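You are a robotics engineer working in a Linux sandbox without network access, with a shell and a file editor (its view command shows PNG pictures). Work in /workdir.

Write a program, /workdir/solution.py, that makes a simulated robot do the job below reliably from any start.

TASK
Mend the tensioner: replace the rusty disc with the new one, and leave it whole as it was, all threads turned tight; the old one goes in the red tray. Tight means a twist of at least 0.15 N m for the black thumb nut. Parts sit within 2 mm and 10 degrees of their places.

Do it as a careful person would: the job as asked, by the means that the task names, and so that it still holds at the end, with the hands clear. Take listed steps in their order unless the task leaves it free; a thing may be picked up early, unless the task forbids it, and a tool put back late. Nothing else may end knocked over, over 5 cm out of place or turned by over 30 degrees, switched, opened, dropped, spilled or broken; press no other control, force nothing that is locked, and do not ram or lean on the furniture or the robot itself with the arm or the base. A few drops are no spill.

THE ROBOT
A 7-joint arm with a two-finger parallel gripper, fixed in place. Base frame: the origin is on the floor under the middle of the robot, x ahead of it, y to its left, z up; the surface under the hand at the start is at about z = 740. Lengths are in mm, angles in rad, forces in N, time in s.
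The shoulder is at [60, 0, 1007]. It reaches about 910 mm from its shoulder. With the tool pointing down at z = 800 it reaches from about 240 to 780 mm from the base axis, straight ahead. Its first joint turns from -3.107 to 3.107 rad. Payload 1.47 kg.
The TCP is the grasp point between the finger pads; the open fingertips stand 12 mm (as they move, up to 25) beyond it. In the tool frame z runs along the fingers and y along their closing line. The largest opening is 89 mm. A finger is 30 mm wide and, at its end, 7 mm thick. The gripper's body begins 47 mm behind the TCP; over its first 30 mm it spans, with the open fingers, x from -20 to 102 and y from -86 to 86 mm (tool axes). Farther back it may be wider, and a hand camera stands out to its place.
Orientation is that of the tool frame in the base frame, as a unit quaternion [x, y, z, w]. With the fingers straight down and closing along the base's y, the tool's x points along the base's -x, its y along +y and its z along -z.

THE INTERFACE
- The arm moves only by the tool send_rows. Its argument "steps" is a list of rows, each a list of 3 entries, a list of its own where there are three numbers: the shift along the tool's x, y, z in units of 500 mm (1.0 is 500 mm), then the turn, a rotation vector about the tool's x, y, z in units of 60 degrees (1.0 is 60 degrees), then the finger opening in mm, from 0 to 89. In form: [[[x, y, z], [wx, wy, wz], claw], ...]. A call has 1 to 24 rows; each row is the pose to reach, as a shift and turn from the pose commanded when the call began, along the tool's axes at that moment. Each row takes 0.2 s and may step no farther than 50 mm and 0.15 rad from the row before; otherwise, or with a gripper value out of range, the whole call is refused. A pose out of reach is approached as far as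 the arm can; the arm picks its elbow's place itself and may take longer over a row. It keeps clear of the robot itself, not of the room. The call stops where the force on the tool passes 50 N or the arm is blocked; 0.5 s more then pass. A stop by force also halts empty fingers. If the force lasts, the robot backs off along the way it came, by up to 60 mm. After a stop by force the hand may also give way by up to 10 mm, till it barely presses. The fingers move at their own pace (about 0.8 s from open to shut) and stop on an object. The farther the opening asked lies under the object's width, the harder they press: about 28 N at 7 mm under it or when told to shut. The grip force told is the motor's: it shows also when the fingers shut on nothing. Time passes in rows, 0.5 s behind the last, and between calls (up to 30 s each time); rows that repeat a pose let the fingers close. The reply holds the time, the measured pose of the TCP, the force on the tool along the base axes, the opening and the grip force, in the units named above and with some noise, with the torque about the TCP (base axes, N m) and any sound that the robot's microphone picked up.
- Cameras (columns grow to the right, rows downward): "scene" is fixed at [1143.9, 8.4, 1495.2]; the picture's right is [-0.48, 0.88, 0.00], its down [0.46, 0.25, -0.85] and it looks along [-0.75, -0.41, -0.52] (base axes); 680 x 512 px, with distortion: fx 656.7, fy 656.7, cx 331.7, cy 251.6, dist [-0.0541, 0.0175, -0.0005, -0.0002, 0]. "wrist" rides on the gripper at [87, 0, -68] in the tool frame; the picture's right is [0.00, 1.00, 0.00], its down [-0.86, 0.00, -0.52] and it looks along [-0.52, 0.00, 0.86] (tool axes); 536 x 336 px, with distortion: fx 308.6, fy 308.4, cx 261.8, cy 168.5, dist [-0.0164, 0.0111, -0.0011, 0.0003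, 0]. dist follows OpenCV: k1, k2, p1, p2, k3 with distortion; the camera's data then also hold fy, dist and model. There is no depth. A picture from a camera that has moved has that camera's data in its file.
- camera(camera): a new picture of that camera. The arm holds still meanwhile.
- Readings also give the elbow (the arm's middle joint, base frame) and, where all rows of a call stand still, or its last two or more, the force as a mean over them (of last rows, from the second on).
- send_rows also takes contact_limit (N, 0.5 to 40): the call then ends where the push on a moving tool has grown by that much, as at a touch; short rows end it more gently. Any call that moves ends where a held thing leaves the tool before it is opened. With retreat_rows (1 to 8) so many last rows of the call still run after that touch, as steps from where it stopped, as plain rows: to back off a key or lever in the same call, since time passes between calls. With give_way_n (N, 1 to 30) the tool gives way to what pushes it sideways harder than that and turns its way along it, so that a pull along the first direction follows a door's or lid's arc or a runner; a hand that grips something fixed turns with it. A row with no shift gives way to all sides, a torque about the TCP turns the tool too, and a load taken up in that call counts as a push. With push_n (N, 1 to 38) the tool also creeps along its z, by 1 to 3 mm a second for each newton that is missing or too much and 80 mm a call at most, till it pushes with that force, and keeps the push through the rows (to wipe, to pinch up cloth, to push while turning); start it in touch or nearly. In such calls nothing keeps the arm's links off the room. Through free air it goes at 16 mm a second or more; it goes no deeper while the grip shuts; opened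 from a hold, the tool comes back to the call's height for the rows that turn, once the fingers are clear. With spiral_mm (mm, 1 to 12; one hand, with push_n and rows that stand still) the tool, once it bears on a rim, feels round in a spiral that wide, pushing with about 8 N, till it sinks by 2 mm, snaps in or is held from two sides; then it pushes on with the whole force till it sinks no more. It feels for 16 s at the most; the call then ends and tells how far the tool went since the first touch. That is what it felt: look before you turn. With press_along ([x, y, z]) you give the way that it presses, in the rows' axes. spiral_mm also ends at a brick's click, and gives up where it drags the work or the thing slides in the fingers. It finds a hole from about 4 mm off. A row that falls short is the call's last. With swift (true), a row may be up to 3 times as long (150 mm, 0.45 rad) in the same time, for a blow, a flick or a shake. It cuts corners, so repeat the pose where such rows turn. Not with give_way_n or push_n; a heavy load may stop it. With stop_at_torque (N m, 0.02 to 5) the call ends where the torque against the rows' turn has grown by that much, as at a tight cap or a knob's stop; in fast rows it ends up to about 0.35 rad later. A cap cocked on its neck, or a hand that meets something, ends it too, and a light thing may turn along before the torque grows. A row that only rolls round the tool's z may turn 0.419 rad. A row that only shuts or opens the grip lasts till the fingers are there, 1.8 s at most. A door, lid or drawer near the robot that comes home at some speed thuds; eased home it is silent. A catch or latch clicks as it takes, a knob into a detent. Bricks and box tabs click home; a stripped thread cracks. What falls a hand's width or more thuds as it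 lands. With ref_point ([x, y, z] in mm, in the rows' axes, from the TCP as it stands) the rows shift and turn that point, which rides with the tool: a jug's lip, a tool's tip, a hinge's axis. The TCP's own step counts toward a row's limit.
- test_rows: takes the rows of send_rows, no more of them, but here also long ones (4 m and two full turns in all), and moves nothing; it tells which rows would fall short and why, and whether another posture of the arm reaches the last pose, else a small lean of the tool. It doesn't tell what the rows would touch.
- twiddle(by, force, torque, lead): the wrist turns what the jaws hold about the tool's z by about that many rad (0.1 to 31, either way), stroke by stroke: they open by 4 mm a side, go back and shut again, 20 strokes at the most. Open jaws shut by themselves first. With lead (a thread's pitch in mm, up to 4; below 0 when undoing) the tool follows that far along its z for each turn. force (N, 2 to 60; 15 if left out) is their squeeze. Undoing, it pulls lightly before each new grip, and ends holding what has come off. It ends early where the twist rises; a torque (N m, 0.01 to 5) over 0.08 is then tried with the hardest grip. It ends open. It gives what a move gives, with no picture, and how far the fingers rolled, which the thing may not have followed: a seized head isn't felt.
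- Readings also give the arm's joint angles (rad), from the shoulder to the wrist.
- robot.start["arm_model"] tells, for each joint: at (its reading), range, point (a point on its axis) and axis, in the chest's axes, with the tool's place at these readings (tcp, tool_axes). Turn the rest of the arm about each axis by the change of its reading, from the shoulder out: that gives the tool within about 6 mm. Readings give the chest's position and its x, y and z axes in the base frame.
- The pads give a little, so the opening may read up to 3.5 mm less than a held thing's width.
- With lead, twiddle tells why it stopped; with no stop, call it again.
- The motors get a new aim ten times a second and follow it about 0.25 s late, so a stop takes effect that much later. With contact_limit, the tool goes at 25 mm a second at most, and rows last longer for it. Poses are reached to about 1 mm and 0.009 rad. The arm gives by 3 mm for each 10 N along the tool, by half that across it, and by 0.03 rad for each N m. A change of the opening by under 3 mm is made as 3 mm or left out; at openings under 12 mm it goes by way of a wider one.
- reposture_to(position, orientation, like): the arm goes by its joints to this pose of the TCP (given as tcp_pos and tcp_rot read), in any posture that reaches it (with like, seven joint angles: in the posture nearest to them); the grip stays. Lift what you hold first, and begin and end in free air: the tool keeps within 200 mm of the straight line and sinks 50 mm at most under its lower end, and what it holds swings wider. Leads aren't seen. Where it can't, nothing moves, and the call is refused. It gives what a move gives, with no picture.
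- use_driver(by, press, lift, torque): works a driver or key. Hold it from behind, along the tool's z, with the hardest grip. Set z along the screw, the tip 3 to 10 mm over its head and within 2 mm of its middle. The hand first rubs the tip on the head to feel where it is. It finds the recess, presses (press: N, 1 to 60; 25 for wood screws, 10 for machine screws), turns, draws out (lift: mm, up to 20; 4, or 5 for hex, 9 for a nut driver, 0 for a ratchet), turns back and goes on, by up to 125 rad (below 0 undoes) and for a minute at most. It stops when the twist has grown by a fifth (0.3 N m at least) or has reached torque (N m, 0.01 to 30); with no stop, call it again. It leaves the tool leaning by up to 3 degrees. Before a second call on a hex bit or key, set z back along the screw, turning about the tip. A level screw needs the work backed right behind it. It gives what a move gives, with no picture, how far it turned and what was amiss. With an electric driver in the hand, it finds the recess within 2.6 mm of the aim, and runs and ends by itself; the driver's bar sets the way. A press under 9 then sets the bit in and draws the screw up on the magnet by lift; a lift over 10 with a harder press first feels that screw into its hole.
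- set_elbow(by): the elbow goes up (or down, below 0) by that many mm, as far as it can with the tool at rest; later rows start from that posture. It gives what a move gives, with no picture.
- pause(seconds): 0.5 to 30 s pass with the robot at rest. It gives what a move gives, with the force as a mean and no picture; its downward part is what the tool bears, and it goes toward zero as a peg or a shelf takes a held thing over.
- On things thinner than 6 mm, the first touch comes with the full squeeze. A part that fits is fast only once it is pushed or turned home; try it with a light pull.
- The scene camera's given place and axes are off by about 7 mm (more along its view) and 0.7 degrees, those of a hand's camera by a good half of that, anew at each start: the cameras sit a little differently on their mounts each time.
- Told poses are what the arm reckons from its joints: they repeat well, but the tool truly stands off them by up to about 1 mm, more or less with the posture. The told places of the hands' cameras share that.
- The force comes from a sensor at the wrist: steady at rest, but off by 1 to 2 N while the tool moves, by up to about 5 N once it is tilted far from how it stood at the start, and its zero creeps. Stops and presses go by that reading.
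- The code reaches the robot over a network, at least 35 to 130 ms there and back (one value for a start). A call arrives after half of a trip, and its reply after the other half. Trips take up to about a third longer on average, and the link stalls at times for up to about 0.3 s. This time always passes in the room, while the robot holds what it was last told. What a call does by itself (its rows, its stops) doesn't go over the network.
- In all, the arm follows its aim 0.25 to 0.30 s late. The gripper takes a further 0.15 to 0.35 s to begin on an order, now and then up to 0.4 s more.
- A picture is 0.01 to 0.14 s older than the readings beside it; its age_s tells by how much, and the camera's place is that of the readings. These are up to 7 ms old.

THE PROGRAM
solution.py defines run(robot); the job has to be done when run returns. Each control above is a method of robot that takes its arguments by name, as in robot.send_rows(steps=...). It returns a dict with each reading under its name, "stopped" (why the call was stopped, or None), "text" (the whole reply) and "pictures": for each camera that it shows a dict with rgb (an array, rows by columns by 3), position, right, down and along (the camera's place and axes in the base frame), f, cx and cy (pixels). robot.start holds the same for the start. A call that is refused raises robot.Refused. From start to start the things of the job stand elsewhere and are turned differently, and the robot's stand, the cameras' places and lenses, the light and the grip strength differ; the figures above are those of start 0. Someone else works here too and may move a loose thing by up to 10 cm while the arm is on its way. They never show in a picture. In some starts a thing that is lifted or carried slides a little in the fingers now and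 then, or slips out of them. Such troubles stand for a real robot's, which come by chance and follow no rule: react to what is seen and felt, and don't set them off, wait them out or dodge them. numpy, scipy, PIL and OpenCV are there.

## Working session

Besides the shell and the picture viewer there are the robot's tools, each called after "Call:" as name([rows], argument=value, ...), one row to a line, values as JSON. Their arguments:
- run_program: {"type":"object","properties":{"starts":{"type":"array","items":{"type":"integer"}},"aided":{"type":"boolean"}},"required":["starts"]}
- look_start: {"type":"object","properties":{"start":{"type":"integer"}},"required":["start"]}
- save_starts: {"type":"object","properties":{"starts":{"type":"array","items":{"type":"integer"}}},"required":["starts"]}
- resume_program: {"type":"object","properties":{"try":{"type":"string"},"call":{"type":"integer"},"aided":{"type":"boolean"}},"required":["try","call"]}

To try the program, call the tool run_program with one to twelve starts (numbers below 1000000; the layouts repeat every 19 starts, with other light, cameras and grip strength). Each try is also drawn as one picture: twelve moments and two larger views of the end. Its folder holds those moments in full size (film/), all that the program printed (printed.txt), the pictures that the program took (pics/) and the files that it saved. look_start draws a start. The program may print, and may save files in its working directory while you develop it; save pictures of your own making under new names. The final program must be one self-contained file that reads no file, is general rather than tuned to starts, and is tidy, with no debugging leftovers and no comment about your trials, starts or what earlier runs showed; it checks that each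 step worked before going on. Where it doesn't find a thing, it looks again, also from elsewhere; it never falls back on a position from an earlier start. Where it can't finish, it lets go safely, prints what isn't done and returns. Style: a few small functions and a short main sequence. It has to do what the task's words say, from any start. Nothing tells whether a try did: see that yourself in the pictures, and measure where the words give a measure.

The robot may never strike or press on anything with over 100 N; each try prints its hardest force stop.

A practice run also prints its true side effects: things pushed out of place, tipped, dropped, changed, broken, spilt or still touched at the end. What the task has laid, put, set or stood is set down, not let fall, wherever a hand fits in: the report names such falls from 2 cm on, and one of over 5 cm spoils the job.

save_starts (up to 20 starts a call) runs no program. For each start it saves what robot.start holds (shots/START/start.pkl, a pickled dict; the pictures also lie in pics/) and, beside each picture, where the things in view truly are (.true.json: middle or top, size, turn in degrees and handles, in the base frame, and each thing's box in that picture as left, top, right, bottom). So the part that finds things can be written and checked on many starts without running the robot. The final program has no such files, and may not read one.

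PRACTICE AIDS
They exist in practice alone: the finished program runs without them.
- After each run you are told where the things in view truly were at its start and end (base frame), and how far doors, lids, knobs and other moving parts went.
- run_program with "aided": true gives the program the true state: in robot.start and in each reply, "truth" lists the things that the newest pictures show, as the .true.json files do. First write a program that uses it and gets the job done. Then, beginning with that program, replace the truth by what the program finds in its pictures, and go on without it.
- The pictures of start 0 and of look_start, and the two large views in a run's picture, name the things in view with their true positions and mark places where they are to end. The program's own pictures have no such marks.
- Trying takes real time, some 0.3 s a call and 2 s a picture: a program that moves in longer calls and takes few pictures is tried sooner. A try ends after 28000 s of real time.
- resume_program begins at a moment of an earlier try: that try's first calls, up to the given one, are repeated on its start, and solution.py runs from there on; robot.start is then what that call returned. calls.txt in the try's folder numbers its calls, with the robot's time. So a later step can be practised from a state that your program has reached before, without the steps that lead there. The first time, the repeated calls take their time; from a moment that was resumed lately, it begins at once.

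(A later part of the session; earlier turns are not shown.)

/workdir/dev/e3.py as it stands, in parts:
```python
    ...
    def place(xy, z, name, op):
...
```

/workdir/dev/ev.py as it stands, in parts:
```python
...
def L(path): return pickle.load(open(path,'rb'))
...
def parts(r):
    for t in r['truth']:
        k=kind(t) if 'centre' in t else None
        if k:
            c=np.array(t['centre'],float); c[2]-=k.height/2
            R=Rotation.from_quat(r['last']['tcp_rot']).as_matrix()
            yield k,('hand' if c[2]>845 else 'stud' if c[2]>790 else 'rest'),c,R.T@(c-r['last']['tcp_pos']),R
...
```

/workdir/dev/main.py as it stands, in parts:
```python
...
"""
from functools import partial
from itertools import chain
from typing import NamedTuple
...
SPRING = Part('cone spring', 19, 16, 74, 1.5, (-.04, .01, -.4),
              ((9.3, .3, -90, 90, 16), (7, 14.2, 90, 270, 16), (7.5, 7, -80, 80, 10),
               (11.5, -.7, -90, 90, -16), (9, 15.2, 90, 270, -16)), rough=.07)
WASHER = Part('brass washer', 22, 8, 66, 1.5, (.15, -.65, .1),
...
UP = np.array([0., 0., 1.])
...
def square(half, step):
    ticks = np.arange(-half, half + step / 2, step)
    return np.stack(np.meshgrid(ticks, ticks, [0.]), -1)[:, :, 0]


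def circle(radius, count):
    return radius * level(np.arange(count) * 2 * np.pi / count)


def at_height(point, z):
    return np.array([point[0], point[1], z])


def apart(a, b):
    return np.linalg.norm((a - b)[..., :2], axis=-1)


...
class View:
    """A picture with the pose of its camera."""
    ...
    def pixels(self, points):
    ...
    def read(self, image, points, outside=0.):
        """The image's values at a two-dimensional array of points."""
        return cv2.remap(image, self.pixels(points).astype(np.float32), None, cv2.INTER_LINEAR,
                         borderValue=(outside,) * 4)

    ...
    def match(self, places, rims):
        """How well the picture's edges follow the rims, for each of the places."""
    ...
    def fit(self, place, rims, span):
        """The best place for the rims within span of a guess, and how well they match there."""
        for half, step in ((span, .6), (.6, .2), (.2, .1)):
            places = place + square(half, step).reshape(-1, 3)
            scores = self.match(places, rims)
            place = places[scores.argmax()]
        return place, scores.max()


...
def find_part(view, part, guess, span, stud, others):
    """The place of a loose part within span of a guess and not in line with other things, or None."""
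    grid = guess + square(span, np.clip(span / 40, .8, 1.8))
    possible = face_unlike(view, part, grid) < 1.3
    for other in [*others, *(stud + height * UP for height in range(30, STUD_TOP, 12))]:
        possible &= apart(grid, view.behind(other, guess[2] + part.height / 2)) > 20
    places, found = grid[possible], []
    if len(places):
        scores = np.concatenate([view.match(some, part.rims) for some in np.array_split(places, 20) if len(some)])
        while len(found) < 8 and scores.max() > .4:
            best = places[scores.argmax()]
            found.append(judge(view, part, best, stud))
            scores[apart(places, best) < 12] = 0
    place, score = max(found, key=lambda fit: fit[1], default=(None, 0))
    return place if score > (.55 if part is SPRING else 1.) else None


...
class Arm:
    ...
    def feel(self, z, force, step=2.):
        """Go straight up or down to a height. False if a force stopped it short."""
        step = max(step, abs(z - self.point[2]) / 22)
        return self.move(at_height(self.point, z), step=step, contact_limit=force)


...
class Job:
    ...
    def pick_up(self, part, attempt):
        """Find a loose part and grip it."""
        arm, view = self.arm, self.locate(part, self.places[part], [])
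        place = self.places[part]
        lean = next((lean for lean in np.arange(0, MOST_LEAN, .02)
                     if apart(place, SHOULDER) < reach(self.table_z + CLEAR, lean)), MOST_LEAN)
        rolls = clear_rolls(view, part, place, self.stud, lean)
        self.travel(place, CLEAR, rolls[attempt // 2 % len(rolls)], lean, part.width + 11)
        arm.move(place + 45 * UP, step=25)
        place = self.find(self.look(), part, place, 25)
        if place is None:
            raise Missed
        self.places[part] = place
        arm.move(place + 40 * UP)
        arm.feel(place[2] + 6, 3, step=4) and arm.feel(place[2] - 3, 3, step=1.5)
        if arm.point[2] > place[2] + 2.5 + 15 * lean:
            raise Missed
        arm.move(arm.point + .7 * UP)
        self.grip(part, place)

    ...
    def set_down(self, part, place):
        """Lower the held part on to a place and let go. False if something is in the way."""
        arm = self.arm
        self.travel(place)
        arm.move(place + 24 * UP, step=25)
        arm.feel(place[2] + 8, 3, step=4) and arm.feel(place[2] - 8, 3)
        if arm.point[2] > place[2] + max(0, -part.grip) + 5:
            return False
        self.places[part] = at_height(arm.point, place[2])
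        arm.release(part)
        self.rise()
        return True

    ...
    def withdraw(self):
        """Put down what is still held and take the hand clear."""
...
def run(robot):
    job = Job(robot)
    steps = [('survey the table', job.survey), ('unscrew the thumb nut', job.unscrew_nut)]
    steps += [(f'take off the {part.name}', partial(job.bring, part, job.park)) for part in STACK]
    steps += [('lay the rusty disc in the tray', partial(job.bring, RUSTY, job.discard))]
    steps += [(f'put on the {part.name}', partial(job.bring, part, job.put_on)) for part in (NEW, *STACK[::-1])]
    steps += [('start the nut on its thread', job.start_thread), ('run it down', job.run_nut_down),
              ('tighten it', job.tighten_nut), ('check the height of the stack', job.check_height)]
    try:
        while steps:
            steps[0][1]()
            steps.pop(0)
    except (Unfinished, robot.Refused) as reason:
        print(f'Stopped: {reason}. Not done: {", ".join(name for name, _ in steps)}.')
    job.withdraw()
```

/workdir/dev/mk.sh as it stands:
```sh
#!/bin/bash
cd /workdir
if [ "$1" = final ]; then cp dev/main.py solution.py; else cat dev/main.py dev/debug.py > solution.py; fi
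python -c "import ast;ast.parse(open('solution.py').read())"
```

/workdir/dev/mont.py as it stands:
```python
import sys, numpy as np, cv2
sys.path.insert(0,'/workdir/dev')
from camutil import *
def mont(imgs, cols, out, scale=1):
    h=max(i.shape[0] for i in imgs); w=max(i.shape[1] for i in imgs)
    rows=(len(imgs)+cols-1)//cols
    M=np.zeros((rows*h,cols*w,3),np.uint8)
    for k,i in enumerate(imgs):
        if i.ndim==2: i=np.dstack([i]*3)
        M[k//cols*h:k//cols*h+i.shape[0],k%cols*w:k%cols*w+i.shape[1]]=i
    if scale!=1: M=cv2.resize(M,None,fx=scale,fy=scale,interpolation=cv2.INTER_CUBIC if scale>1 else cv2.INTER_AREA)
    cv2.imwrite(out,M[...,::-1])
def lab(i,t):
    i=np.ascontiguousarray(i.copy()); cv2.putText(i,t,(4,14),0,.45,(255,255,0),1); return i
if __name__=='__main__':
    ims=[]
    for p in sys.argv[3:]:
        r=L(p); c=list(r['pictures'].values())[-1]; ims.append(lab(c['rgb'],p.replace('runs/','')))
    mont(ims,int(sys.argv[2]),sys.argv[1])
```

```bash
cd /workdir; for s in 28 31 34 36; do echo == $s; awk '/> pick_up cone/,/> slide_on cone/' runs/015_start$s/log.txt | grep "find_part\|hold\|inhand\|camera\|locate" | sed -E 's/ +/ /g' | cut -c1-170; grep "camera.*cone" runs/015_start$s/log.txt | grep -o "('cone[^)]*)" | tr '\n' ' '; echo; done
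```

```text
== 28
 333.6 > locate cone spring [457.4 249.8 740.1] ()
 337.4 #226 camera
 337.4 > find_part cone spring [457.4 249.8 740.1] 4 [514.2 369.9 740.1] ([409.4 291.8 747.1],[615.8 122. 746.1])
 337.4 < find_part None cpu 0.0
 337.4 > find_part cone spring [374.8 269.3 740.1] 340 [514.2 369.9 740.1] ([409.4 291.8 747.1],[615.8 122. 746.1])
 337.4 < find_part None cpu 0.6
 340.9 #229 camera
 340.9 > find_part cone spring [457.4 249.8 740.1] 4 [514.2 369.9 740.1] ([409.4 291.8 747.1],[615.8 122. 746.1])
 340.9 < find_part [455.9 248.8 740.1] cpu 0.0
 340.9 < locate . cpu 0.7
 345.2 #233 camera
 345.2 > find_part cone spring [455.9 248.8 740.1] 25 [514.2 369.9 740.1] ([409.4 291.8 747.1],[615.8 122. 746.1])
 345.2 < find_part [463.5 247.6 740.1] cpu 0.0
 352.4 hold cone spring [463.5 247.6 740.1] offset [-0.7 -0.1 26. ]
 360.1 #243 camera ('cone ', [508.0, 371.0, 872.0], 0)
 360.1 inhand cone [ 5.9 -0.1 0.6] tilt 0
 360.1 hold cone spring [508.4 370.4 864.6] offset [ 4.7 -0.8 26. ]
('cone ', [514.0, 371.0, 822.0], 0) ('cone ', [458.0, 250.0, 748.0], 0) ('cone ', [508.0, 371.0, 872.0], 0) ('cone ', [514.0, 370.0, 822.0], 0) 
== 31
 328.9 > locate cone spring [461.4 255.4 739.5] ()
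 333.1 #221 camera
 333.1 > find_part cone spring [461.4 255.4 739.5] 4 [587.2 225.5 739.5] ([461.4 192.4 746.5],[500.4 44.4 745.5])
 333.1 < find_part [460.2 256.7 739.5] cpu 0.0
 333.1 < locate . cpu 0.1
 337.3 #225 camera
 337.3 > find_part cone spring [460.2 256.7 739.5] 25 [587.2 225.5 739.5] ([461.4 192.4 746.5],[500.4 44.4 745.5])
 337.3 < find_part [467.3 253.6 739.5] cpu 0.0
 344.5 hold cone spring [467.3 253.6 739.5] offset [-0.2 -0.5 25.9]
 352.1 #235 camera ('cone ', [582.0, 228.0, 872.0], 0)
 352.1 inhand cone [ 5.8 0.4 -0.2] tilt 0
 352.1 hold cone spring [580.9 227.7 863.8] offset [ 6.5 -0.8 25.9]
('cone ', [588.0, 226.0, 822.0], 0) ('cone ', [462.0, 256.0, 748.0], 0) ('cone ', [582.0, 228.0, 872.0], 0) ('cone ', [589.0, 226.0, 822.0], 0) ('cone ', [589.0, 225.0, 822.0], 0) 
== 34
 344.9 > locate cone spring [526.8 217.9 740.3] ()
 349.1 #224 camera ('brass', [656.0, 197.0, 810.0], 0)
 349.1 > find_part cone spring [526.8 217.9 740.3] 4 [656.2 196.7 740.3] ([532.8 154.9 747.3],[690.7 11.8 746.3])
 349.1 < find_part [524.9 216.5 740.3] cpu 0.0
 349.1 < locate . cpu 0.0
 353.1 #228 camera
 353.1 > find_part cone spring [524.9 216.5 740.3] 25 [656.2 196.7 740.3] ([532.8 154.9 747.3],[690.7 11.8 746.3])
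 353.1 < find_part [532. 215.8 740.3] cpu 0.0
 360.2 hold cone spring [532. 215.8 740.3] offset [-0. -0.4 25.8]
 368.3 #238 camera ('cone ', [652.0, 201.0, 873.0], 0)
 368.3 inhand cone [5.4 1.2 0.2] tilt 0
 368.3 hold cone spring [651.1 201.1 865.2] offset [ 6.2 0.3 25.8]
('cone ', [656.0, 196.0, 822.0], 0) ('cone ', [527.0, 218.0, 748.0], 0) ('cone ', [652.0, 201.0, 873.0], 0) ('cone ', [657.0, 197.0, 822.0], 0) ('cone ', [656.0, 197.0, 822.0], 0) 
== 36
 328.1 > locate cone spring [354.6 232.5 739.3] ()
 332.2 #221 camera
 332.2 > find_part cone spring [354.6 232.5 739.3] 4 [411.8 355.8 739.3] ([306.6 274.5 746.3],[513.8 110.6 745.3])
 332.2 < find_part [353.1 233.5 739.3] cpu 0.0
 332.2 < locate . cpu 0.0
 336.2 #225 camera ('cone ', [281.0, 210.0, 748.0], 0)
 336.2 > find_part cone spring [353.1 233.5 739.3] 25 [411.8 355.8 739.3] ([306.6 274.5 746.3],[513.8 110.6 745.3])
 336.2 < find_part None cpu 0.0
 339.0 > locate cone spring [353.1 233.5 739.3] ()
 341.5 #230 camera
 341.5 > find_part cone spring [353.1 233.5 739.3] 4 [411.8 355.8 739.3] ([306.6 274.5 746.3],[513.8 110.6 745.3])
 341.5 < find_part None cpu 0.0
 341.5 > find_part cone spring [269.4 246.1 739.3] 340 [411.8 355.8 739.3] ([306.6 274.5 746.3],[513.8 110.6 745.3])
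 341.5 < find_part [282.6 206.6 739.3] cpu 0.7
 345.1 #233 camera
 345.1 > find_part cone spring [353.1 233.5 739.3] 4 [411.8 355.8 739.3] ([306.6 274.5 746.3],[513.8 110.6 745.3])
 345.1 < find_part None cpu 0.0
 345.1 > find_part cone spring [282.6 206.6 739.3] 4 [411.8 355.8 739.3] ([306.6 274.5 746.3],[513.8 110.6 745.3])
 345.1 < find_part [279. 204.3 739.3] cpu 0.0
 345.1 < locate . cpu 0.7
 349.8 #237 camera
 349.8 > find_part cone spring [279. 204.3 739.3] 25 [411.8 355.8 739.3] ([306.6 274.5 746.3],[513.8 110.6 745.3])
 349.8 < find_part [282.7 205.2 739.3] cpu 0.1
 357.1 hold cone spring [282.7 205.2 739.3] offset [ 0.1 0.1 26.2]
 365.7 #247 camera ('cone ', [407.0, 356.0, 873.0], 0)
 365.7 inhand cone [ 4.9 0.1 -1.3] tilt 0
 365.7 hold cone spring [407.5 356.3 863.7] offset [ 4.5 0.5 26.2]
('cone ', [412.0, 356.0, 822.0], 0) ('cone ', [355.0, 233.0, 748.0], 0) ('cone ', [281.0, 210.0, 748.0], 0) ('cone ', [407.0, 356.0, 873.0], 0) 
```

```bash
cd /workdir; cat dev/show.py; python dev/show.py 015_start28:233:[458,250,748] 015_start31:225:[462,256,748] 015_start34:228:[527,218,748] 015_start36:237:[281,210,748]
```

```text
from ev import *
# show.py run:call[:x,y,z] ...
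ims=[]
for a in sys.argv[1:]:
    f=a.split(':'); r=L(glob.glob(f'/workdir/runs/{f[0]}*/v{int(f[1]):03d}.pkl')[0] if '_' not in f[0] else f'/workdir/runs/{f[0]}/v{int(f[1]):03d}.pkl')
    v=View(r['pictures']['wrist'],r['mount']); im=r['pictures']['wrist']['rgb'].copy()
    for p in f[2:]:
        u=v.pixels(np.array(eval(p),float)).astype(int); cv2.circle(im,(int(u[0]),int(u[1])),22,(255,0,255),1)
    ims.append(lab(im,a[:22]))
mont(ims,min(3,len(ims)),'/tmp/m.png')
```

View /tmp/m.png

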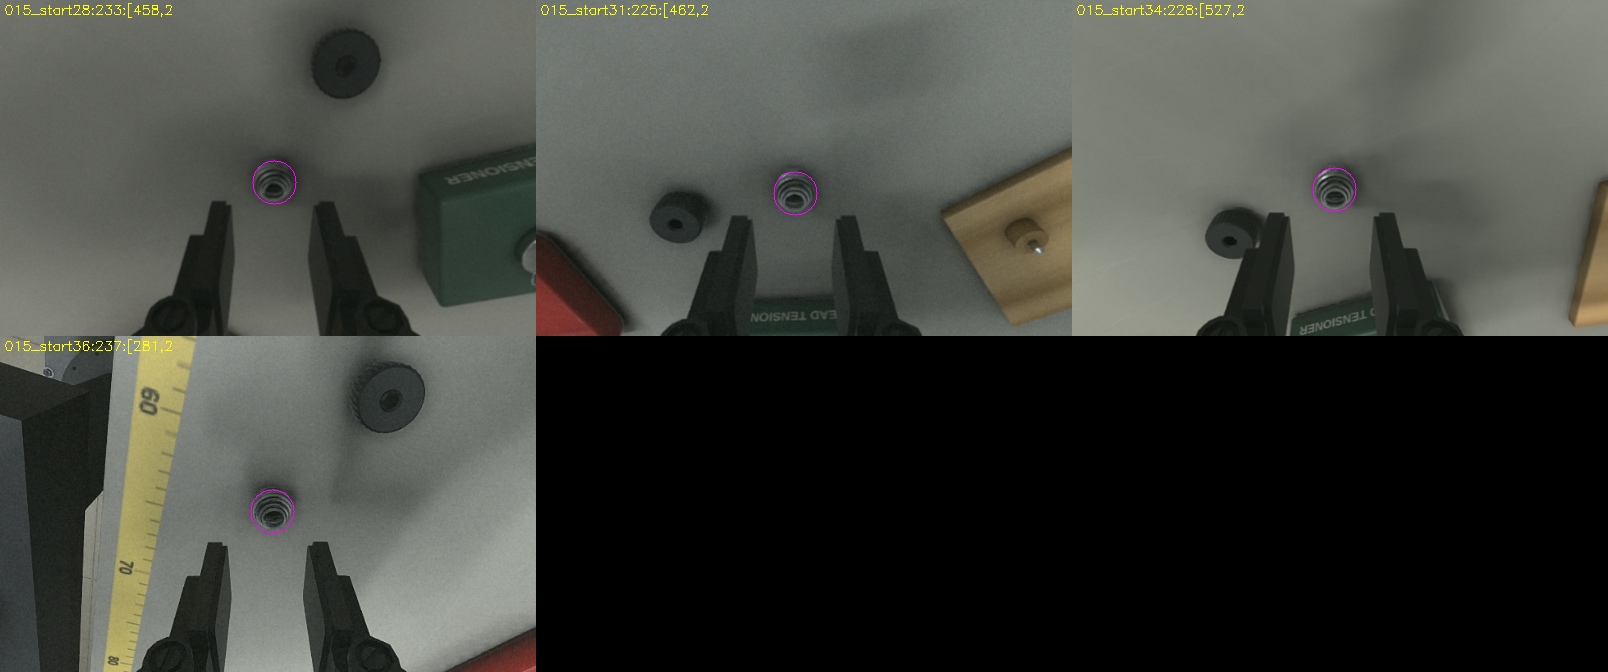

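```bash
cd /workdir; cat dev/ev.py; ls dev
```

```text
import sys,os,glob,pickle,json; sys.path.insert(0,'/workdir/dev')
from main import *
from mont import mont,lab
np.set_printoptions(precision=2,suppress=True,linewidth=200)
def L(path): return pickle.load(open(path,'rb'))
STARTS=(0,1,2,3,6,7,8,9,10,11,16,17)
cal=L('/workdir/dev/cal009.pkl')
def tr(r, name): return [t for t in r['truth'] if t['name'].startswith(name) and 'centre' in t]
def kind(t):
    n=t['name']
    return NUT if n.startswith('black') else SPRING if n.startswith('cone') else WASHER if n.startswith('brass') else RUSTY if n.startswith('rusty') else (UPPER if t['tilt']>90 else NEW) if n=='disc' else None
def pics(starts=STARTS):
    for s in starts:
        for f in sorted(glob.glob(f'/workdir/runs/009_start{s}/v*.pkl')):
            r=L(f)
            if 'wrist' in r['pictures']: yield s,os.path.basename(f)[:-4],View(r['pictures']['wrist'],cal[s][:6]),r
def parts(r):
    for t in r['truth']:
        k=kind(t) if 'centre' in t else None
        if k:
            c=np.array(t['centre'],float); c[2]-=k.height/2
            R=Rotation.from_quat(r['last']['tcp_rot']).as_matrix()
            yield k,('hand' if c[2]>845 else 'stud' if c[2]>790 else 'rest'),c,R.T@(c-r['last']['tcp_pos']),R
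def rep(k,x):
    x=np.array(x); print(k,len(x),'mean',x.mean(0),'sd',x.std(0),'min',x.min(0),'max',x.max(0))
a1.py
base.py
cal0.py
cal009.pkl
camutil.py
debug.py
e1.py
e2.py
e3.py
e4.py
e5.py
e6.py
ev.py
main.py
mk.sh
mont.py
p1_see.py
parts0.py
ringmap.py
show.py
t_bad.py
t_conf.py
t_find.py
t_spring.py
t_survey.py
v.sh
vis0.py
x_tight.py
```

```bash
cd /workdir/dev; cat > t_spr2.py <<'E'
from ev import *
data=[]
for f in sorted(glob.glob('/workdir/runs/01[2-9]_*/v*.pkl')):
    r=L(f)
    if 'truth' not in r or r['last'] is None: continue
    for k,where,c,rel,R in parts(r):
        if k is SPRING and where!='stud':
            v=View(r['pictures']['wrist'],r['mount'])
            u=v.pixels(c+8*UP)
            if 25<u[0]<510 and 25<u[1]<310:
                data.append((f[14:-4],where,c,r))
pickle.dump([(a,b,c,dict(pictures=r['pictures'],mount=r['mount'],stud=r['stud'],last=r['last'])) for a,b,c,r in data],open('/tmp/spr.pkl','wb'))
print(len(data))
ims=[]
for name,where,c,r in data:
    v=View(r['pictures']['wrist'],r['mount'])
    d=np.linalg.norm(v.origin-c)
    if d<185 and where=='rest':
        u=v.pixels(c+8*UP); im=r['pictures']['wrist']['rgb']
        x,y=int(u[0]),int(u[1]); crop=cv2.resize(im[y-30:y+30,x-30:x+30],None,fx=5,fy=5,interpolation=cv2.INTER_CUBIC)
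        crop=np.clip(crop*1.6,0,255).astype(np.uint8)
        for rad,h,col in((9.5,0,(255,0,0)),(7,16,(0,255,0))):
            for p in v.pixels(c+circle(rad,24)+h*UP):
                q=((p-[x-30,y-30]+.5)*5).astype(int); cv2.circle(crop,(int(q[0]),int(q[1])),1,col,-1)
        ims.append(lab(crop,name[4:]))
mont(ims[:20],5,'/tmp/m.png')
E
python t_spr2.py
```

```text
194
```

View /tmp/m.png

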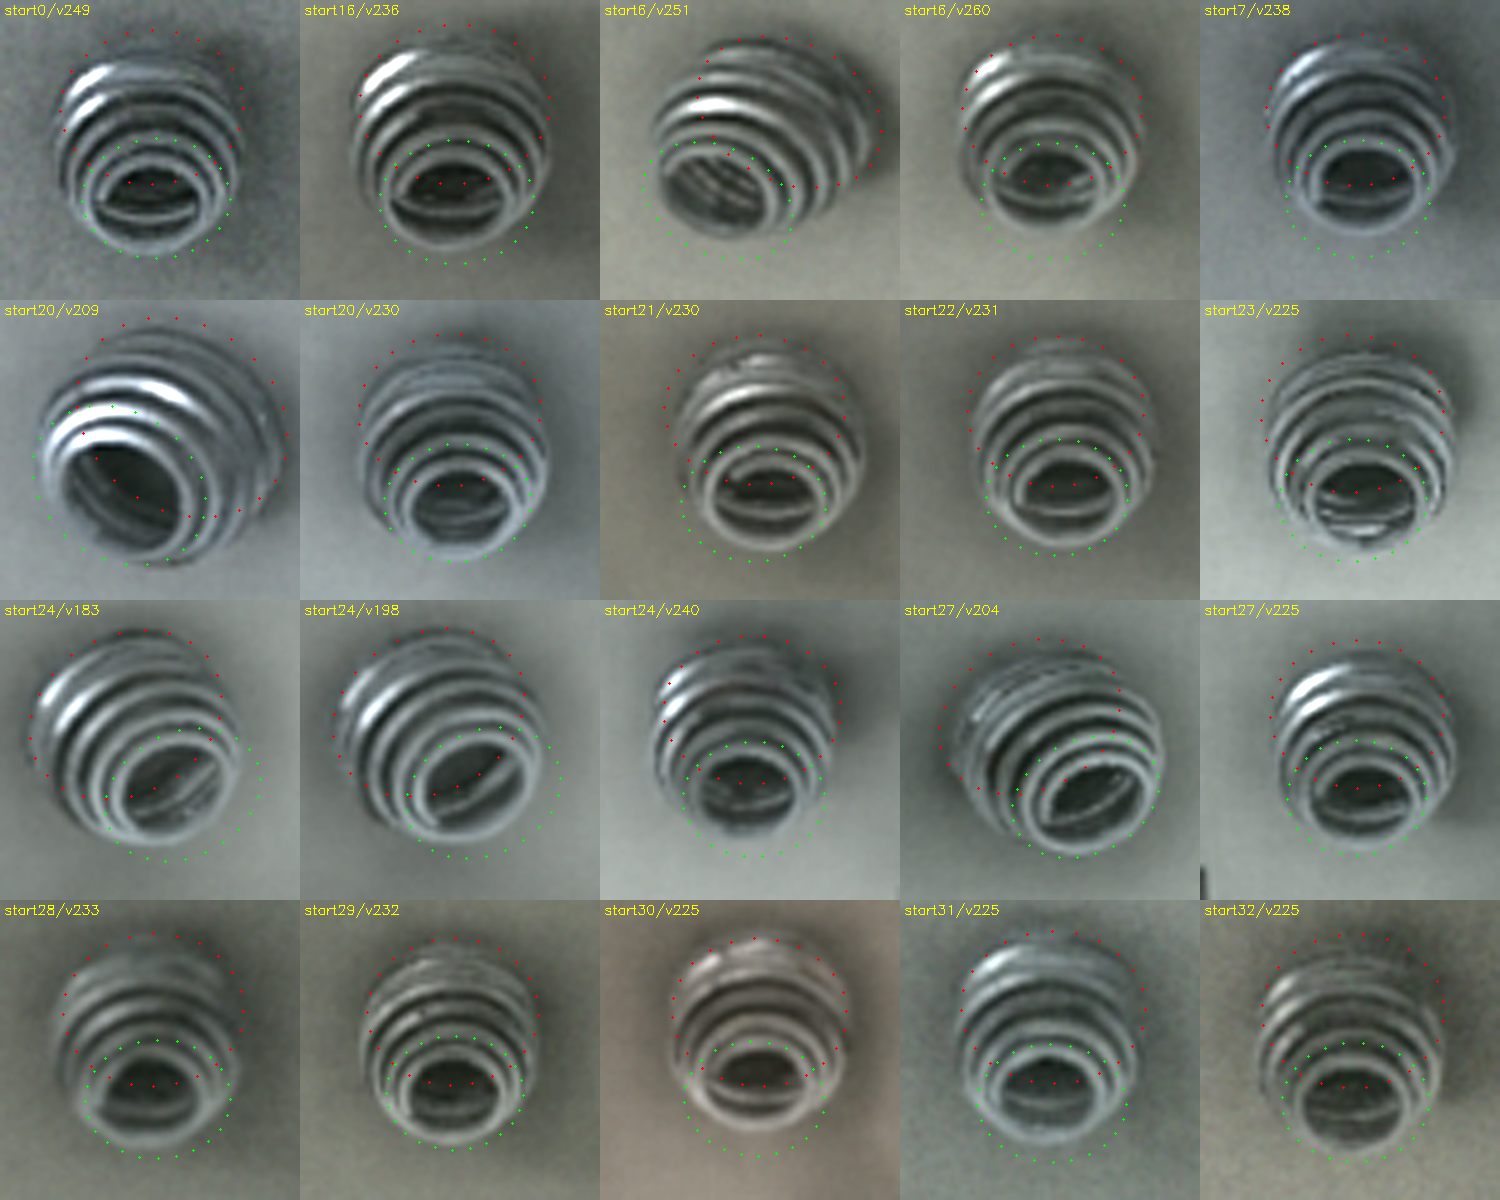

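```bash
cd /workdir/dev; cat > t_spr3.py <<'E'
from ev import *
data=[(n,w,c,View(r['pictures']['wrist'],r['mount']),r) for n,w,c,r in L('/tmp/spr.pkl')]
rest=[d for d in data if d[1]=='rest']
rs=np.arange(2.5,12.1,.5); hs=np.arange(0,17,1.)
for sect in ((-60,60),(60,120),(120,240)):
    M=np.zeros((len(hs),len(rs)))
    for n,w,c,v,r in rest[::3]:
        c=at_height(c,r['stud'][2])
        for i,h in enumerate(hs):
            for j,ra in enumerate(rs):
                M[i,j]+=v.match(c[None],((ra,h,*sect,8),)).item()
    M/=len(rest[::3])
    print(sect); print('    ',' '.join('%4.1f'%x for x in rs))
    for i,h in enumerate(hs): print('%4d'%h,' '.join('%4d'%(100*x) for x in M[i]))
E
python t_spr3.py
```

```text
(-60, 60)
      2.5  3.0  3.5  4.0  4.5  5.0  5.5  6.0  6.5  7.0  7.5  8.0  8.5  9.0  9.5 10.0 10.5 11.0 11.5 12.0
   0   59   57   60   60   51   46   45   50   53   53   54   58   68   75   81   84   85   85   83   79
   1   56   59   61   62   64   58   49   47   48   51   54   55   59   71   78   83   83   82   83   82
   2   53   55   59   61   61   66   63   55   49   49   49   54   54   61   73   80   81   81   80   81
   3   62   57   54   60   62   63   67   65   61   53   50   48   52   54   64   76   80   79   77   77
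   4   67   68   59   58   64   65   68   70   69   61   55   51   52   48   54   66   75   78   77   74
   5   64   70   74   65   63   68   71   71   73   72   63   52   50   51   48   54   66   72   76   73
   6   80   66   68   76   73   66   70   76   75   75   75   66   53   48   48   49   57   63   70   73
   7   81   84   70   68   79   79   68   73   80   81   76   76   67   52   44   49   51   57   62   69
   8   77   81   83   77   69   81   85   76   74   80   85   81   74   66   52   42   49   52   54   60
   9   82   81   79   82   80   78   81   88   84   76   81   85   84   72   63   51   44   49   49   52
  10   91   83   82   78   76   80   85   84   90   85   76   81   87   83   70   58   52   45   49   48
  11  110  103   85   77   79   76   81   88   89   88   82   77   80   86   80   68   54   51   46   47
  12  133  122  111   88   73   73   76   84   92   88   85   80   76   82   81   74   67   54   49   45
  13  143  150  136  113   87   70   70   73   86   94   89   81   77   71   78   80   68   61   54   48
  14  130  153  157  143  114   82   65   71   70   86   91   88   79   72   70   71   74   63   57   49
  15   93  128  159  161  142  109   82   58   66   71   83   85   85   73   71   71   68   63   59   56
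  16   67   94  125  154  159  139  100   77   56   64   69   78   80   80   70   65   64   63   59   54
(60, 120)
      2.5  3.0  3.5  4.0  4.5  5.0  5.5  6.0  6.5  7.0  7.5  8.0  8.5  9.0  9.5 10.0 10.5 11.0 11.5 12.0
   0   32   32   30   30   32   32   33   36   34   40   46   50   50   56   59   57   52   50   49   46
   1   34   32   31   30   31   33   34   35   33   37   44   52   50   51   58   58   51   50   49   46
   2   37   36   34   29   31   34   35   37   38   39   42   51   50   48   54   56   52   49   48   45
   3   36   40   38   33   30   34   37   40   41   43   47   52   53   50   51   53   51   48   47   44
   4   33   37   39   38   35   36   42   43   45   47   51   56   54   52   50   50   49   48   46   43
   5   29   35   38   39   41   39   43   45   47   53   60   59   60   53   49   47   48   46   44   40
   6   34   36   40   40   44   46   47   46   48   57   63   66   64   58   53   46   46   46   42   38
   7   35   40   44   43   45   47   48   49   48   59   68   71   72   63   56   49   46   43   39   35
   8   33   43   47   47   45   49   51   54   52   56   67   75   76   70   62   49   45   40   35   32
   9   31   42   50   50   48   47   51   57   59   60   64   73   81   79   66   51   40   36   32   29
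  10   40   46   52   57   56   51   53   58   62   61   67   68   80   86   69   50   37   32   29   27
  11   54   66   68   72   71   63   58   59   62   62   64   67   78   82   68   47   35   29   27   24
  12   68   83   94   94   88   74   63   59   61   65   66   68   74   70   60   45   33   27   25   22
  13   76   96  113  120  105   87   72   63   58   62   69   69   66   59   53   42   31   27   23   20
  14   65   94  122  134  129  107   85   66   55   59   69   68   57   50   45   38   28   25   21   18
  15   48   81  120  143  145  128   95   67   50   59   67   61   51   42   38   34   26   21   19   18
  16   42   72  107  139  150  136   99   64   45   53   60   57   43   37   32   29   24   19   17   17
(120, 240)
      2.5  3.0  3.5  4.0  4.5  5.0  5.5  6.0  6.5  7.0  7.5  8.0  8.5  9.0  9.5 10.0 10.5 11.0 11.5 12.0
   0   49   43   38   37   36   38   37   41   44   44   44   44   45   46   50   55   58   57   58   56
   1   39   36   37   37   39   42   44   46   45   42   40   43   50   54   56   60   60   60   59   54
   2   41   40   41   42   46   48   48   43   39   37   41   49   56   59   61   64   61   58   54   51
   3   40   44   46   49   50   47   41   39   37   42   48   56   63   66   66   62   59   55   54   55
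   4   49   52   55   55   49   41   36   39   42   53   62   67   70   70   64   58   58   59   61   63
   5   56   59   57   49   39   34   36   44   55   63   72   75   72   67   62   61   63   65   67   67
   6   66   59   47   37   34   38   47   57   70   76   77   74   71   64   64   67   68   71   71   65
   7   58   44   32   33   37   48   61   75   79   82   80   71   65   66   72   75   76   73   65   55
   8   43   32   33   41   53   67   77   83   85   82   77   72   71   74   80   82   75   65   53   43
   9   34   38   49   60   72   80   88   86   87   85   80   77   76   85   85   75   64   52   41   35
  10   47   60   66   72   83   89   94   97   94   89   83   82   86   87   78   64   52   40   33   31
  11   66   69   77   86   96  104  105  103   99   95   89   91   89   82   65   51   39   32   29   28
  12   73   75   83   97  107  106  110  110  106   98   94   92   81   66   49   36   29   27   26   25
  13   73   83   92  102  109  117  124  121  110  100   92   80   64   47   33   26   24   24   24   23
  14   77   84   97  108  124  135  135  124  108   92   75   60   43   31   23   22   23   23   22   21
  15   83   92  108  125  140  144  134  114   90   69   54   39   29   23   21   21   22   21   20   19
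  16   88  106  124  141  146  137  116   87   63   47   35   28   24   21   20   20   20   19   18   17
```

```bash
cd /workdir/dev; cat > t_spr4.py <<'E'
from ev import *
import main
data=[(n,w,c,View(r['pictures']['wrist'],r['mount']),r) for n,w,c,r in L('/tmp/spr.pkl')]
M={'old':SPRING.rims,
 'bore':((4.3,15.3,0,340,18),),
 'bore+neg':((4.3,15.3,0,340,18),(9.5,15.3,90,270,-10)),
 'b+foot+neg':((4.3,15.3,0,340,18),(9.7,.3,-80,80,8),(9.5,15.3,90,270,-10)),
 'b+foot+coil+neg':((4.3,15.3,0,340,18),(9.7,.3,-80,80,8),(8.7,10,-110,110,10),(9.5,15.3,90,270,-12),(12,-.7,-90,90,-8)),
 'old+b':SPRING.rims+((4.3,15.3,0,345,24),),
}
for name,rims in M.items():
    out={}
    for n,w,c,v,r in data:
        d=np.linalg.norm(v.origin-c)
        if w=='rest':
            c=at_height(c,r['stud'][2]); g=(c+square(14,.6)).reshape(-1,3); s=v.match(g,rims); b=g[s.argmax()]; p,sc=v.fit(b,rims,.6)
            second=s[apart(g,c)>3.5].max(); first=s[apart(g,c)<=3.5].max()
        else:
            R=Rotation.from_quat(r['last']['tcp_rot']).as_matrix(); sw=np.cross(R[:,1],UP)
            g=c+np.arange(-12,12,.3)[:,None]*sw; s=v.match(g,rims); p,sc=v.fit(g[s.argmax()],rims,1.2)
            second=s[apart(g,c)>3.5].max(); first=s[apart(g,c)<=3.5].max()
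        away=(c-v.origin)*[1,1,0]; away/=np.linalg.norm(away)
        out.setdefault('hand' if w=='hand' else 'near' if d<190 else 'far',[]).append(((p-c)@away,apart(p,c),sc,first-second))
    print(name)
    for k,x in out.items():
        x=np.array(x); print('  ',k,len(x),'bias %.1f'%np.median(x[:,0]),'err50/90/max',np.percentile(x[:,1],[50,90,100]),'n>3:',(x[:,1]>3).sum(),'score',np.percentile(x[:,2],[0,10,50]),'margin',np.percentile(x[:,3],[0,10,50]))
E
python t_spr4.py
```

```text
old
   far 135 bias -0.8 err50/90/max [ 2.55  9.19 13.96] n>3: 48 score [0.29 0.51 0.65] margin [-0.28 -0.07  0.05]
   near 37 bias -0.5 err50/90/max [ 1.66  6.6  15.44] n>3: 8 score [0.52 0.62 0.74] margin [-0.39 -0.06  0.04]
   hand 22 bias 0.6 err50/90/max [1.09 1.96 3.  ] n>3: 1 score [0.95 1.08 1.33] margin [0.22 0.3  0.47]
bore
   far 135 bias 0.3 err50/90/max [ 1.    2.16 16.42] n>3: 7 score [0.54 1.45 2.03] margin [-0.56  0.22  1.04]
   near 37 bias 0.1 err50/90/max [ 0.8   2.   15.38] n>3: 3 score [0.85 1.56 1.87] margin [-0.53  0.29  0.75]
   hand 22 bias 1.6 err50/90/max [2.42 5.16 7.59] n>3: 6 score [1.07 1.14 1.38] margin [-0.15 -0.11  0.12]
bore+neg
   far 135 bias 0.4 err50/90/max [ 0.98  2.04 16.42] n>3: 5 score [0.49 1.38 1.93] margin [-0.4   0.41  1.15]
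   near 37 bias 0.1 err50/90/max [ 0.81  2.03 15.38] n>3: 3 score [0.84 1.47 1.79] margin [-0.54  0.49  0.89]
   hand 22 bias 1.3 err50/90/max [1.82 3.12 9.09] n>3: 3 score [0.72 0.96 1.17] margin [-0.02  0.14  0.25]
b+foot+neg
   far 135 bias 0.4 err50/90/max [0.94 2.04 9.55] n>3: 4 score [0.4  1.17 1.57] margin [-0.28  0.27  0.89]
   near 37 bias 0.1 err50/90/max [ 0.8   2.02 16.64] n>3: 2 score [0.58 1.22 1.4 ] margin [-0.33  0.43  0.69]
   hand 22 bias 1.4 err50/90/max [1.6  2.62 3.49] n>3: 2 score [0.92 1.02 1.25] margin [0.06 0.15 0.34]
b+foot+coil+neg
   far 135 bias 0.3 err50/90/max [0.98 2.17 9.52] n>3: 5 score [0.34 0.9  1.19] margin [-0.17  0.2   0.62]
   near 37 bias 0.1 err50/90/max [ 0.81  2.05 15.02] n>3: 2 score [0.49 1.05 1.16] margin [-0.29  0.33  0.54]
   hand 22 bias 1.5 err50/90/max [1.71 2.66 3.41] n>3: 2 score [0.94 1.09 1.26] margin [0.07 0.2  0.33]
old+b
   far 135 bias 0.2 err50/90/max [ 1.06  2.49 10.04] n>3: 8 score [0.27 0.71 0.96] margin [-0.29  0.11  0.44]
   near 37 bias 0.0 err50/90/max [ 0.81  2.08 16.12] n>3: 3 score [0.45 0.94 1.06] margin [-0.26  0.26  0.48]
   hand 22 bias 0.5 err50/90/max [1.12 2.14 2.82] n>3: 0 score [0.9  0.99 1.14] margin [0.17 0.22 0.37]
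```

```bash
cd /workdir/dev; python - <<'E'
import re
s=open('t_spr4.py').read()
i=s.index("M={"); j=s.index("for name,rims")
s=s[:i]+"""M={
 'A':((4.3,15.3,0,340,18),(9.5,.3,-90,90,10),(7,14.2,90,270,8),(9,15.2,90,270,-8)),
 'B':((4.3,15.3,0,340,18),(9.5,.3,-90,90,10),(7,14.2,90,270,8),(9,15.2,90,270,-8),(11.5,-.7,-90,90,-8)),
 'C':((4.3,15.3,0,340,18),(9.5,.3,-90,90,8),(6.5,14.2,90,270,8),(9,15.2,90,270,-8),(11.5,-.7,-90,90,-4)),
 'D':((4.3,15.3,0,345,24),(9.3,.3,-90,90,12),(9,15.2,90,270,-12),(11.5,-.7,-90,90,-6)),
 'E':((4.2,15,0,345,24),(9.3,.3,-90,90,12),(6.5,14.2,90,270,8),(9,15.2,90,270,-12)),
}
"""+s[j:]
open('t_spr5.py','w').write(s)
E
python t_spr5.py
```

```text
A
   far 135 bias 0.2 err50/90/max [1.   1.96 9.69] n>3: 5 score [0.35 1.01 1.34] margin [-0.28  0.2   0.64]
   near 37 bias 0.2 err50/90/max [ 0.76  2.01 16.7 ] n>3: 3 score [0.49 1.09 1.26] margin [-0.26  0.31  0.57]
   hand 22 bias 0.6 err50/90/max [1.29 2.   3.02] n>3: 1 score [0.95 0.99 1.15] margin [0.12 0.16 0.3 ]
B
   far 135 bias 0.2 err50/90/max [1.02 1.95 9.9 ] n>3: 5 score [0.32 0.85 1.15] margin [-0.38  0.14  0.56]
   near 37 bias 0.2 err50/90/max [ 0.78  2.03 14.8 ] n>3: 3 score [0.47 0.98 1.13] margin [-0.27  0.24  0.5 ]
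   hand 22 bias 0.6 err50/90/max [1.2  2.   3.02] n>3: 1 score [0.92 0.94 1.06] margin [0.11 0.17 0.27]
C
   far 135 bias 0.1 err50/90/max [0.95 2.2  9.48] n>3: 6 score [0.31 1.02 1.29] margin [-0.36  0.22  0.67]
   near 37 bias 0.1 err50/90/max [ 0.78  2.14 14.82] n>3: 2 score [0.49 1.08 1.27] margin [-0.3   0.32  0.58]
   hand 22 bias 0.9 err50/90/max [1.28 2.56 3.32] n>3: 2 score [0.92 1.01 1.16] margin [0.15 0.18 0.31]
D
   far 135 bias 0.3 err50/90/max [ 0.91  2.28 11.2 ] n>3: 7 score [0.37 1.02 1.39] margin [-0.32  0.24  0.8 ]
   near 37 bias 0.2 err50/90/max [ 0.8   2.14 15.04] n>3: 3 score [0.62 1.07 1.34] margin [-0.37  0.32  0.69]
   hand 22 bias 0.8 err50/90/max [1.1  2.95 3.56] n>3: 2 score [0.93 0.95 1.07] margin [0.03 0.19 0.3 ]
E
   far 135 bias 0.4 err50/90/max [ 0.99  2.29 10.33] n>3: 6 score [0.34 1.07 1.35] margin [-0.26  0.22  0.7 ]
   near 37 bias 0.5 err50/90/max [ 0.82  2.36 16.02] n>3: 2 score [0.53 1.15 1.31] margin [-0.29  0.37  0.6 ]
   hand 22 bias 0.7 err50/90/max [1.31 2.5  3.27] n>3: 1 score [0.95 0.98 1.13] margin [-0.02  0.15  0.32]
```

```bash
cd /workdir/dev; cat > t_spr6.py <<'E'
from ev import *
import main, inspect
src=inspect.getsource(main.find_part).replace("return place if score > (.55 if part is SPRING else 1.) else None","return place, score")
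exec(src, main.__dict__)
S=SPRING._replace(rims=((4.3,15.3,0,340,18),(9.5,.3,-90,90,10),(7,14.2,90,270,8),(9,15.2,90,270,-8)))
tp=[];fp=[]
for k,f in enumerate(sorted(glob.glob('/workdir/runs/01[35]_*/v*.pkl'))):
    r=L(f)
    if 'truth' not in r or r['last'] is None or int(f[-7:-4])<30 or k%2: continue
    v=View(r['pictures']['wrist'],r['mount']); stud=r['stud']
    ps=list(parts(r))
    if any(w=='hand' for _,w,*_ in ps): continue
    me=[c for kk,w,c,*_ in ps if kk is SPRING and w=='rest']
    others=[c+kk.height/2*UP for kk,w,c,*_ in ps if kk is not SPRING and w=='rest']
    vis=me and 20<v.pixels(me[0]+8*UP)[0]<515 and 20<v.pixels(me[0]+8*UP)[1]<315
    if vis:
        p,s=main.find_part(v,S,at_height(v.origin,stud[2]),340,stud,others)
        tp.append((round(s,2),round(apart(p,me[0]),1) if p is not None else -1,f[14:-4]))
    p,s=main.find_part(v,S,at_height(v.origin,stud[2]),340,stud,others+[c+8*UP for c in me])
    if p is not None: fp.append((round(s,2),f[14:-4],np.round(p).tolist()))
tp.sort(); fp.sort(reverse=True)
print(len(tp),[(float(a),float(b),c) for a,b,c in tp[:16]]); print(np.percentile([t[0] for t in tp],[10,25,50])); print('bad',[t for t in tp if t[1]>3])
print(len(fp)); [print(x) for x in fp[:14]]
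E
time python t_spr6.py
```

```text
65 [(-0.97, 117.8, '015_start28/v209'), (0.21, 184.5, '013_start27/v183'), (0.86, 6.0, '015_start35/v200'), (1.0, 1.2, '015_start38/v182'), (1.01, 1.7, '013_start22/v203'), (1.01, 2.8, '015_start33/v184'), (1.02, 0.6, '015_start30/v183'), (1.02, 1.3, '013_start22/v186'), (1.02, 2.1, '015_start33/v226'), (1.06, 1.4, '015_start38/v207'), (1.06, 1.4, '015_start42/v183'), (1.08, 1.1, '015_start28/v226'), (1.08, 1.1, '015_start31/v204'), (1.09, 0.6, '015_start32/v200'), (1.13, 0.6, '015_start36/v200'), (1.14, 3.1, '015_start33/v209')]
[1.02 1.15 1.29]
bad [(np.float64(-0.97), np.float64(117.8), '015_start28/v209'), (np.float64(0.21), np.float64(184.5), '013_start27/v183'), (np.float64(0.86), np.float64(6.0), '015_start35/v200'), (np.float64(1.14), np.float64(3.1), '015_start33/v209')]
161
(np.float64(1.36), '015_start31/v179', [461.0, 256.0, 740.0])
(np.float64(1.17), '015_start31/v162', [461.0, 256.0, 740.0])
(np.float64(0.99), '015_start42/v097', [220.0, -626.0, 741.0])
(np.float64(0.95), '015_start36/v275', [645.0, 300.0, 739.0])
(np.float64(0.94), '015_start36/v097', [649.0, 339.0, 739.0])
(np.float64(0.91), '013_start21/v111', [708.0, 336.0, 741.0])
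(np.float64(0.87), '015_start36/v158', [656.0, 292.0, 739.0])
(np.float64(0.86), '015_start36/v125', [649.0, 342.0, 739.0])
(np.float64(0.86), '015_start34/v203', [780.0, 92.0, 740.0])
(np.float64(0.84), '015_start37/v034', [713.0, 150.0, 740.0])
(np.float64(0.84), '013_start23/v034', [152.0, -605.0, 740.0])
(np.float64(0.84), '013_start22/v203', [797.0, 224.0, 741.0])
(np.float64(0.83), '015_start35/v039', [277.0, -721.0, 740.0])
(np.float64(0.83), '015_start34/v158', [769.0, 71.0, 740.0])
real	2m41.598s
user	2m53.204s
sys	0m11.558s
```

```bash
cd /workdir/dev; cp main.py main_v15.py; python - <<'E'
s=open('main.py').read()
s=s.replace("""              ((9.3, .3, -90, 90, 16), (7, 14.2, 90, 270, 16), (7.5, 7, -80, 80, 10),
               (11.5, -.7, -90, 90, -16), (9, 15.2, 90, 270, -16)), rough=.07)""",
"""              ((4.3, 15.3, 0, 340, 18), (9.5, .3, -90, 90, 10), (7, 14.2, 90, 270, 8), (9, 15.2, 90, 270, -8)),
              rough=.07)""")
s=s.replace("(.55 if part is SPRING else 1.)","(.8 if part is SPRING else 1.)")
s=s.replace("""        arm.feel(place[2] + 6, 3, step=4) and arm.feel(place[2] - 3, 3, step=1.5)
""","""        if arm.feel(place[2] + 6, 3, step=4):
            arm.feel(place[2] - 3, 3, step=1.5)
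""")
s=s.replace("""        arm.feel(place[2] + 8, 3, step=4) and arm.feel(place[2] - 8, 3)
""","""        if arm.feel(place[2] + 8, 3, step=4):
            arm.feel(place[2] - 8, 3)
""")
s=s.replace("""from functools import partial
""","""from contextlib import suppress
from functools import partial
""")
s=s.replace("""    job.withdraw()
""","""    with suppress(Unfinished, robot.Refused):
        job.withdraw()
""")
open('main.py','w').write(s)
E
diff main_v15.py main.py; ./mk.sh
```

```text
7a8
> from contextlib import suppress
33,34c34,35
<               ((9.3, .3, -90, 90, 16), (7, 14.2, 90, 270, 16), (7.5, 7, -80, 80, 10),
<                (11.5, -.7, -90, 90, -16), (9, 15.2, 90, 270, -16)), rough=.07)
---
>               ((4.3, 15.3, 0, 340, 18), (9.5, .3, -90, 90, 10), (7, 14.2, 90, 270, 8), (9, 15.2, 90, 270, -8)),
>               rough=.07)
261c262
<     return place if score > (.55 if part is SPRING else 1.) else None
---
>     return place if score > (.8 if part is SPRING else 1.) else None
591c592,593
<         arm.feel(place[2] + 6, 3, step=4) and arm.feel(place[2] - 3, 3, step=1.5)
---
>         if arm.feel(place[2] + 6, 3, step=4):
>             arm.feel(place[2] - 3, 3, step=1.5)
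642c644,645
<         arm.feel(place[2] + 8, 3, step=4) and arm.feel(place[2] - 8, 3)
---
>         if arm.feel(place[2] + 8, 3, step=4):
>             arm.feel(place[2] - 8, 3)
763c766,767
<     job.withdraw()
---
>     with suppress(Unfinished, robot.Refused):
>         job.withdraw()
```

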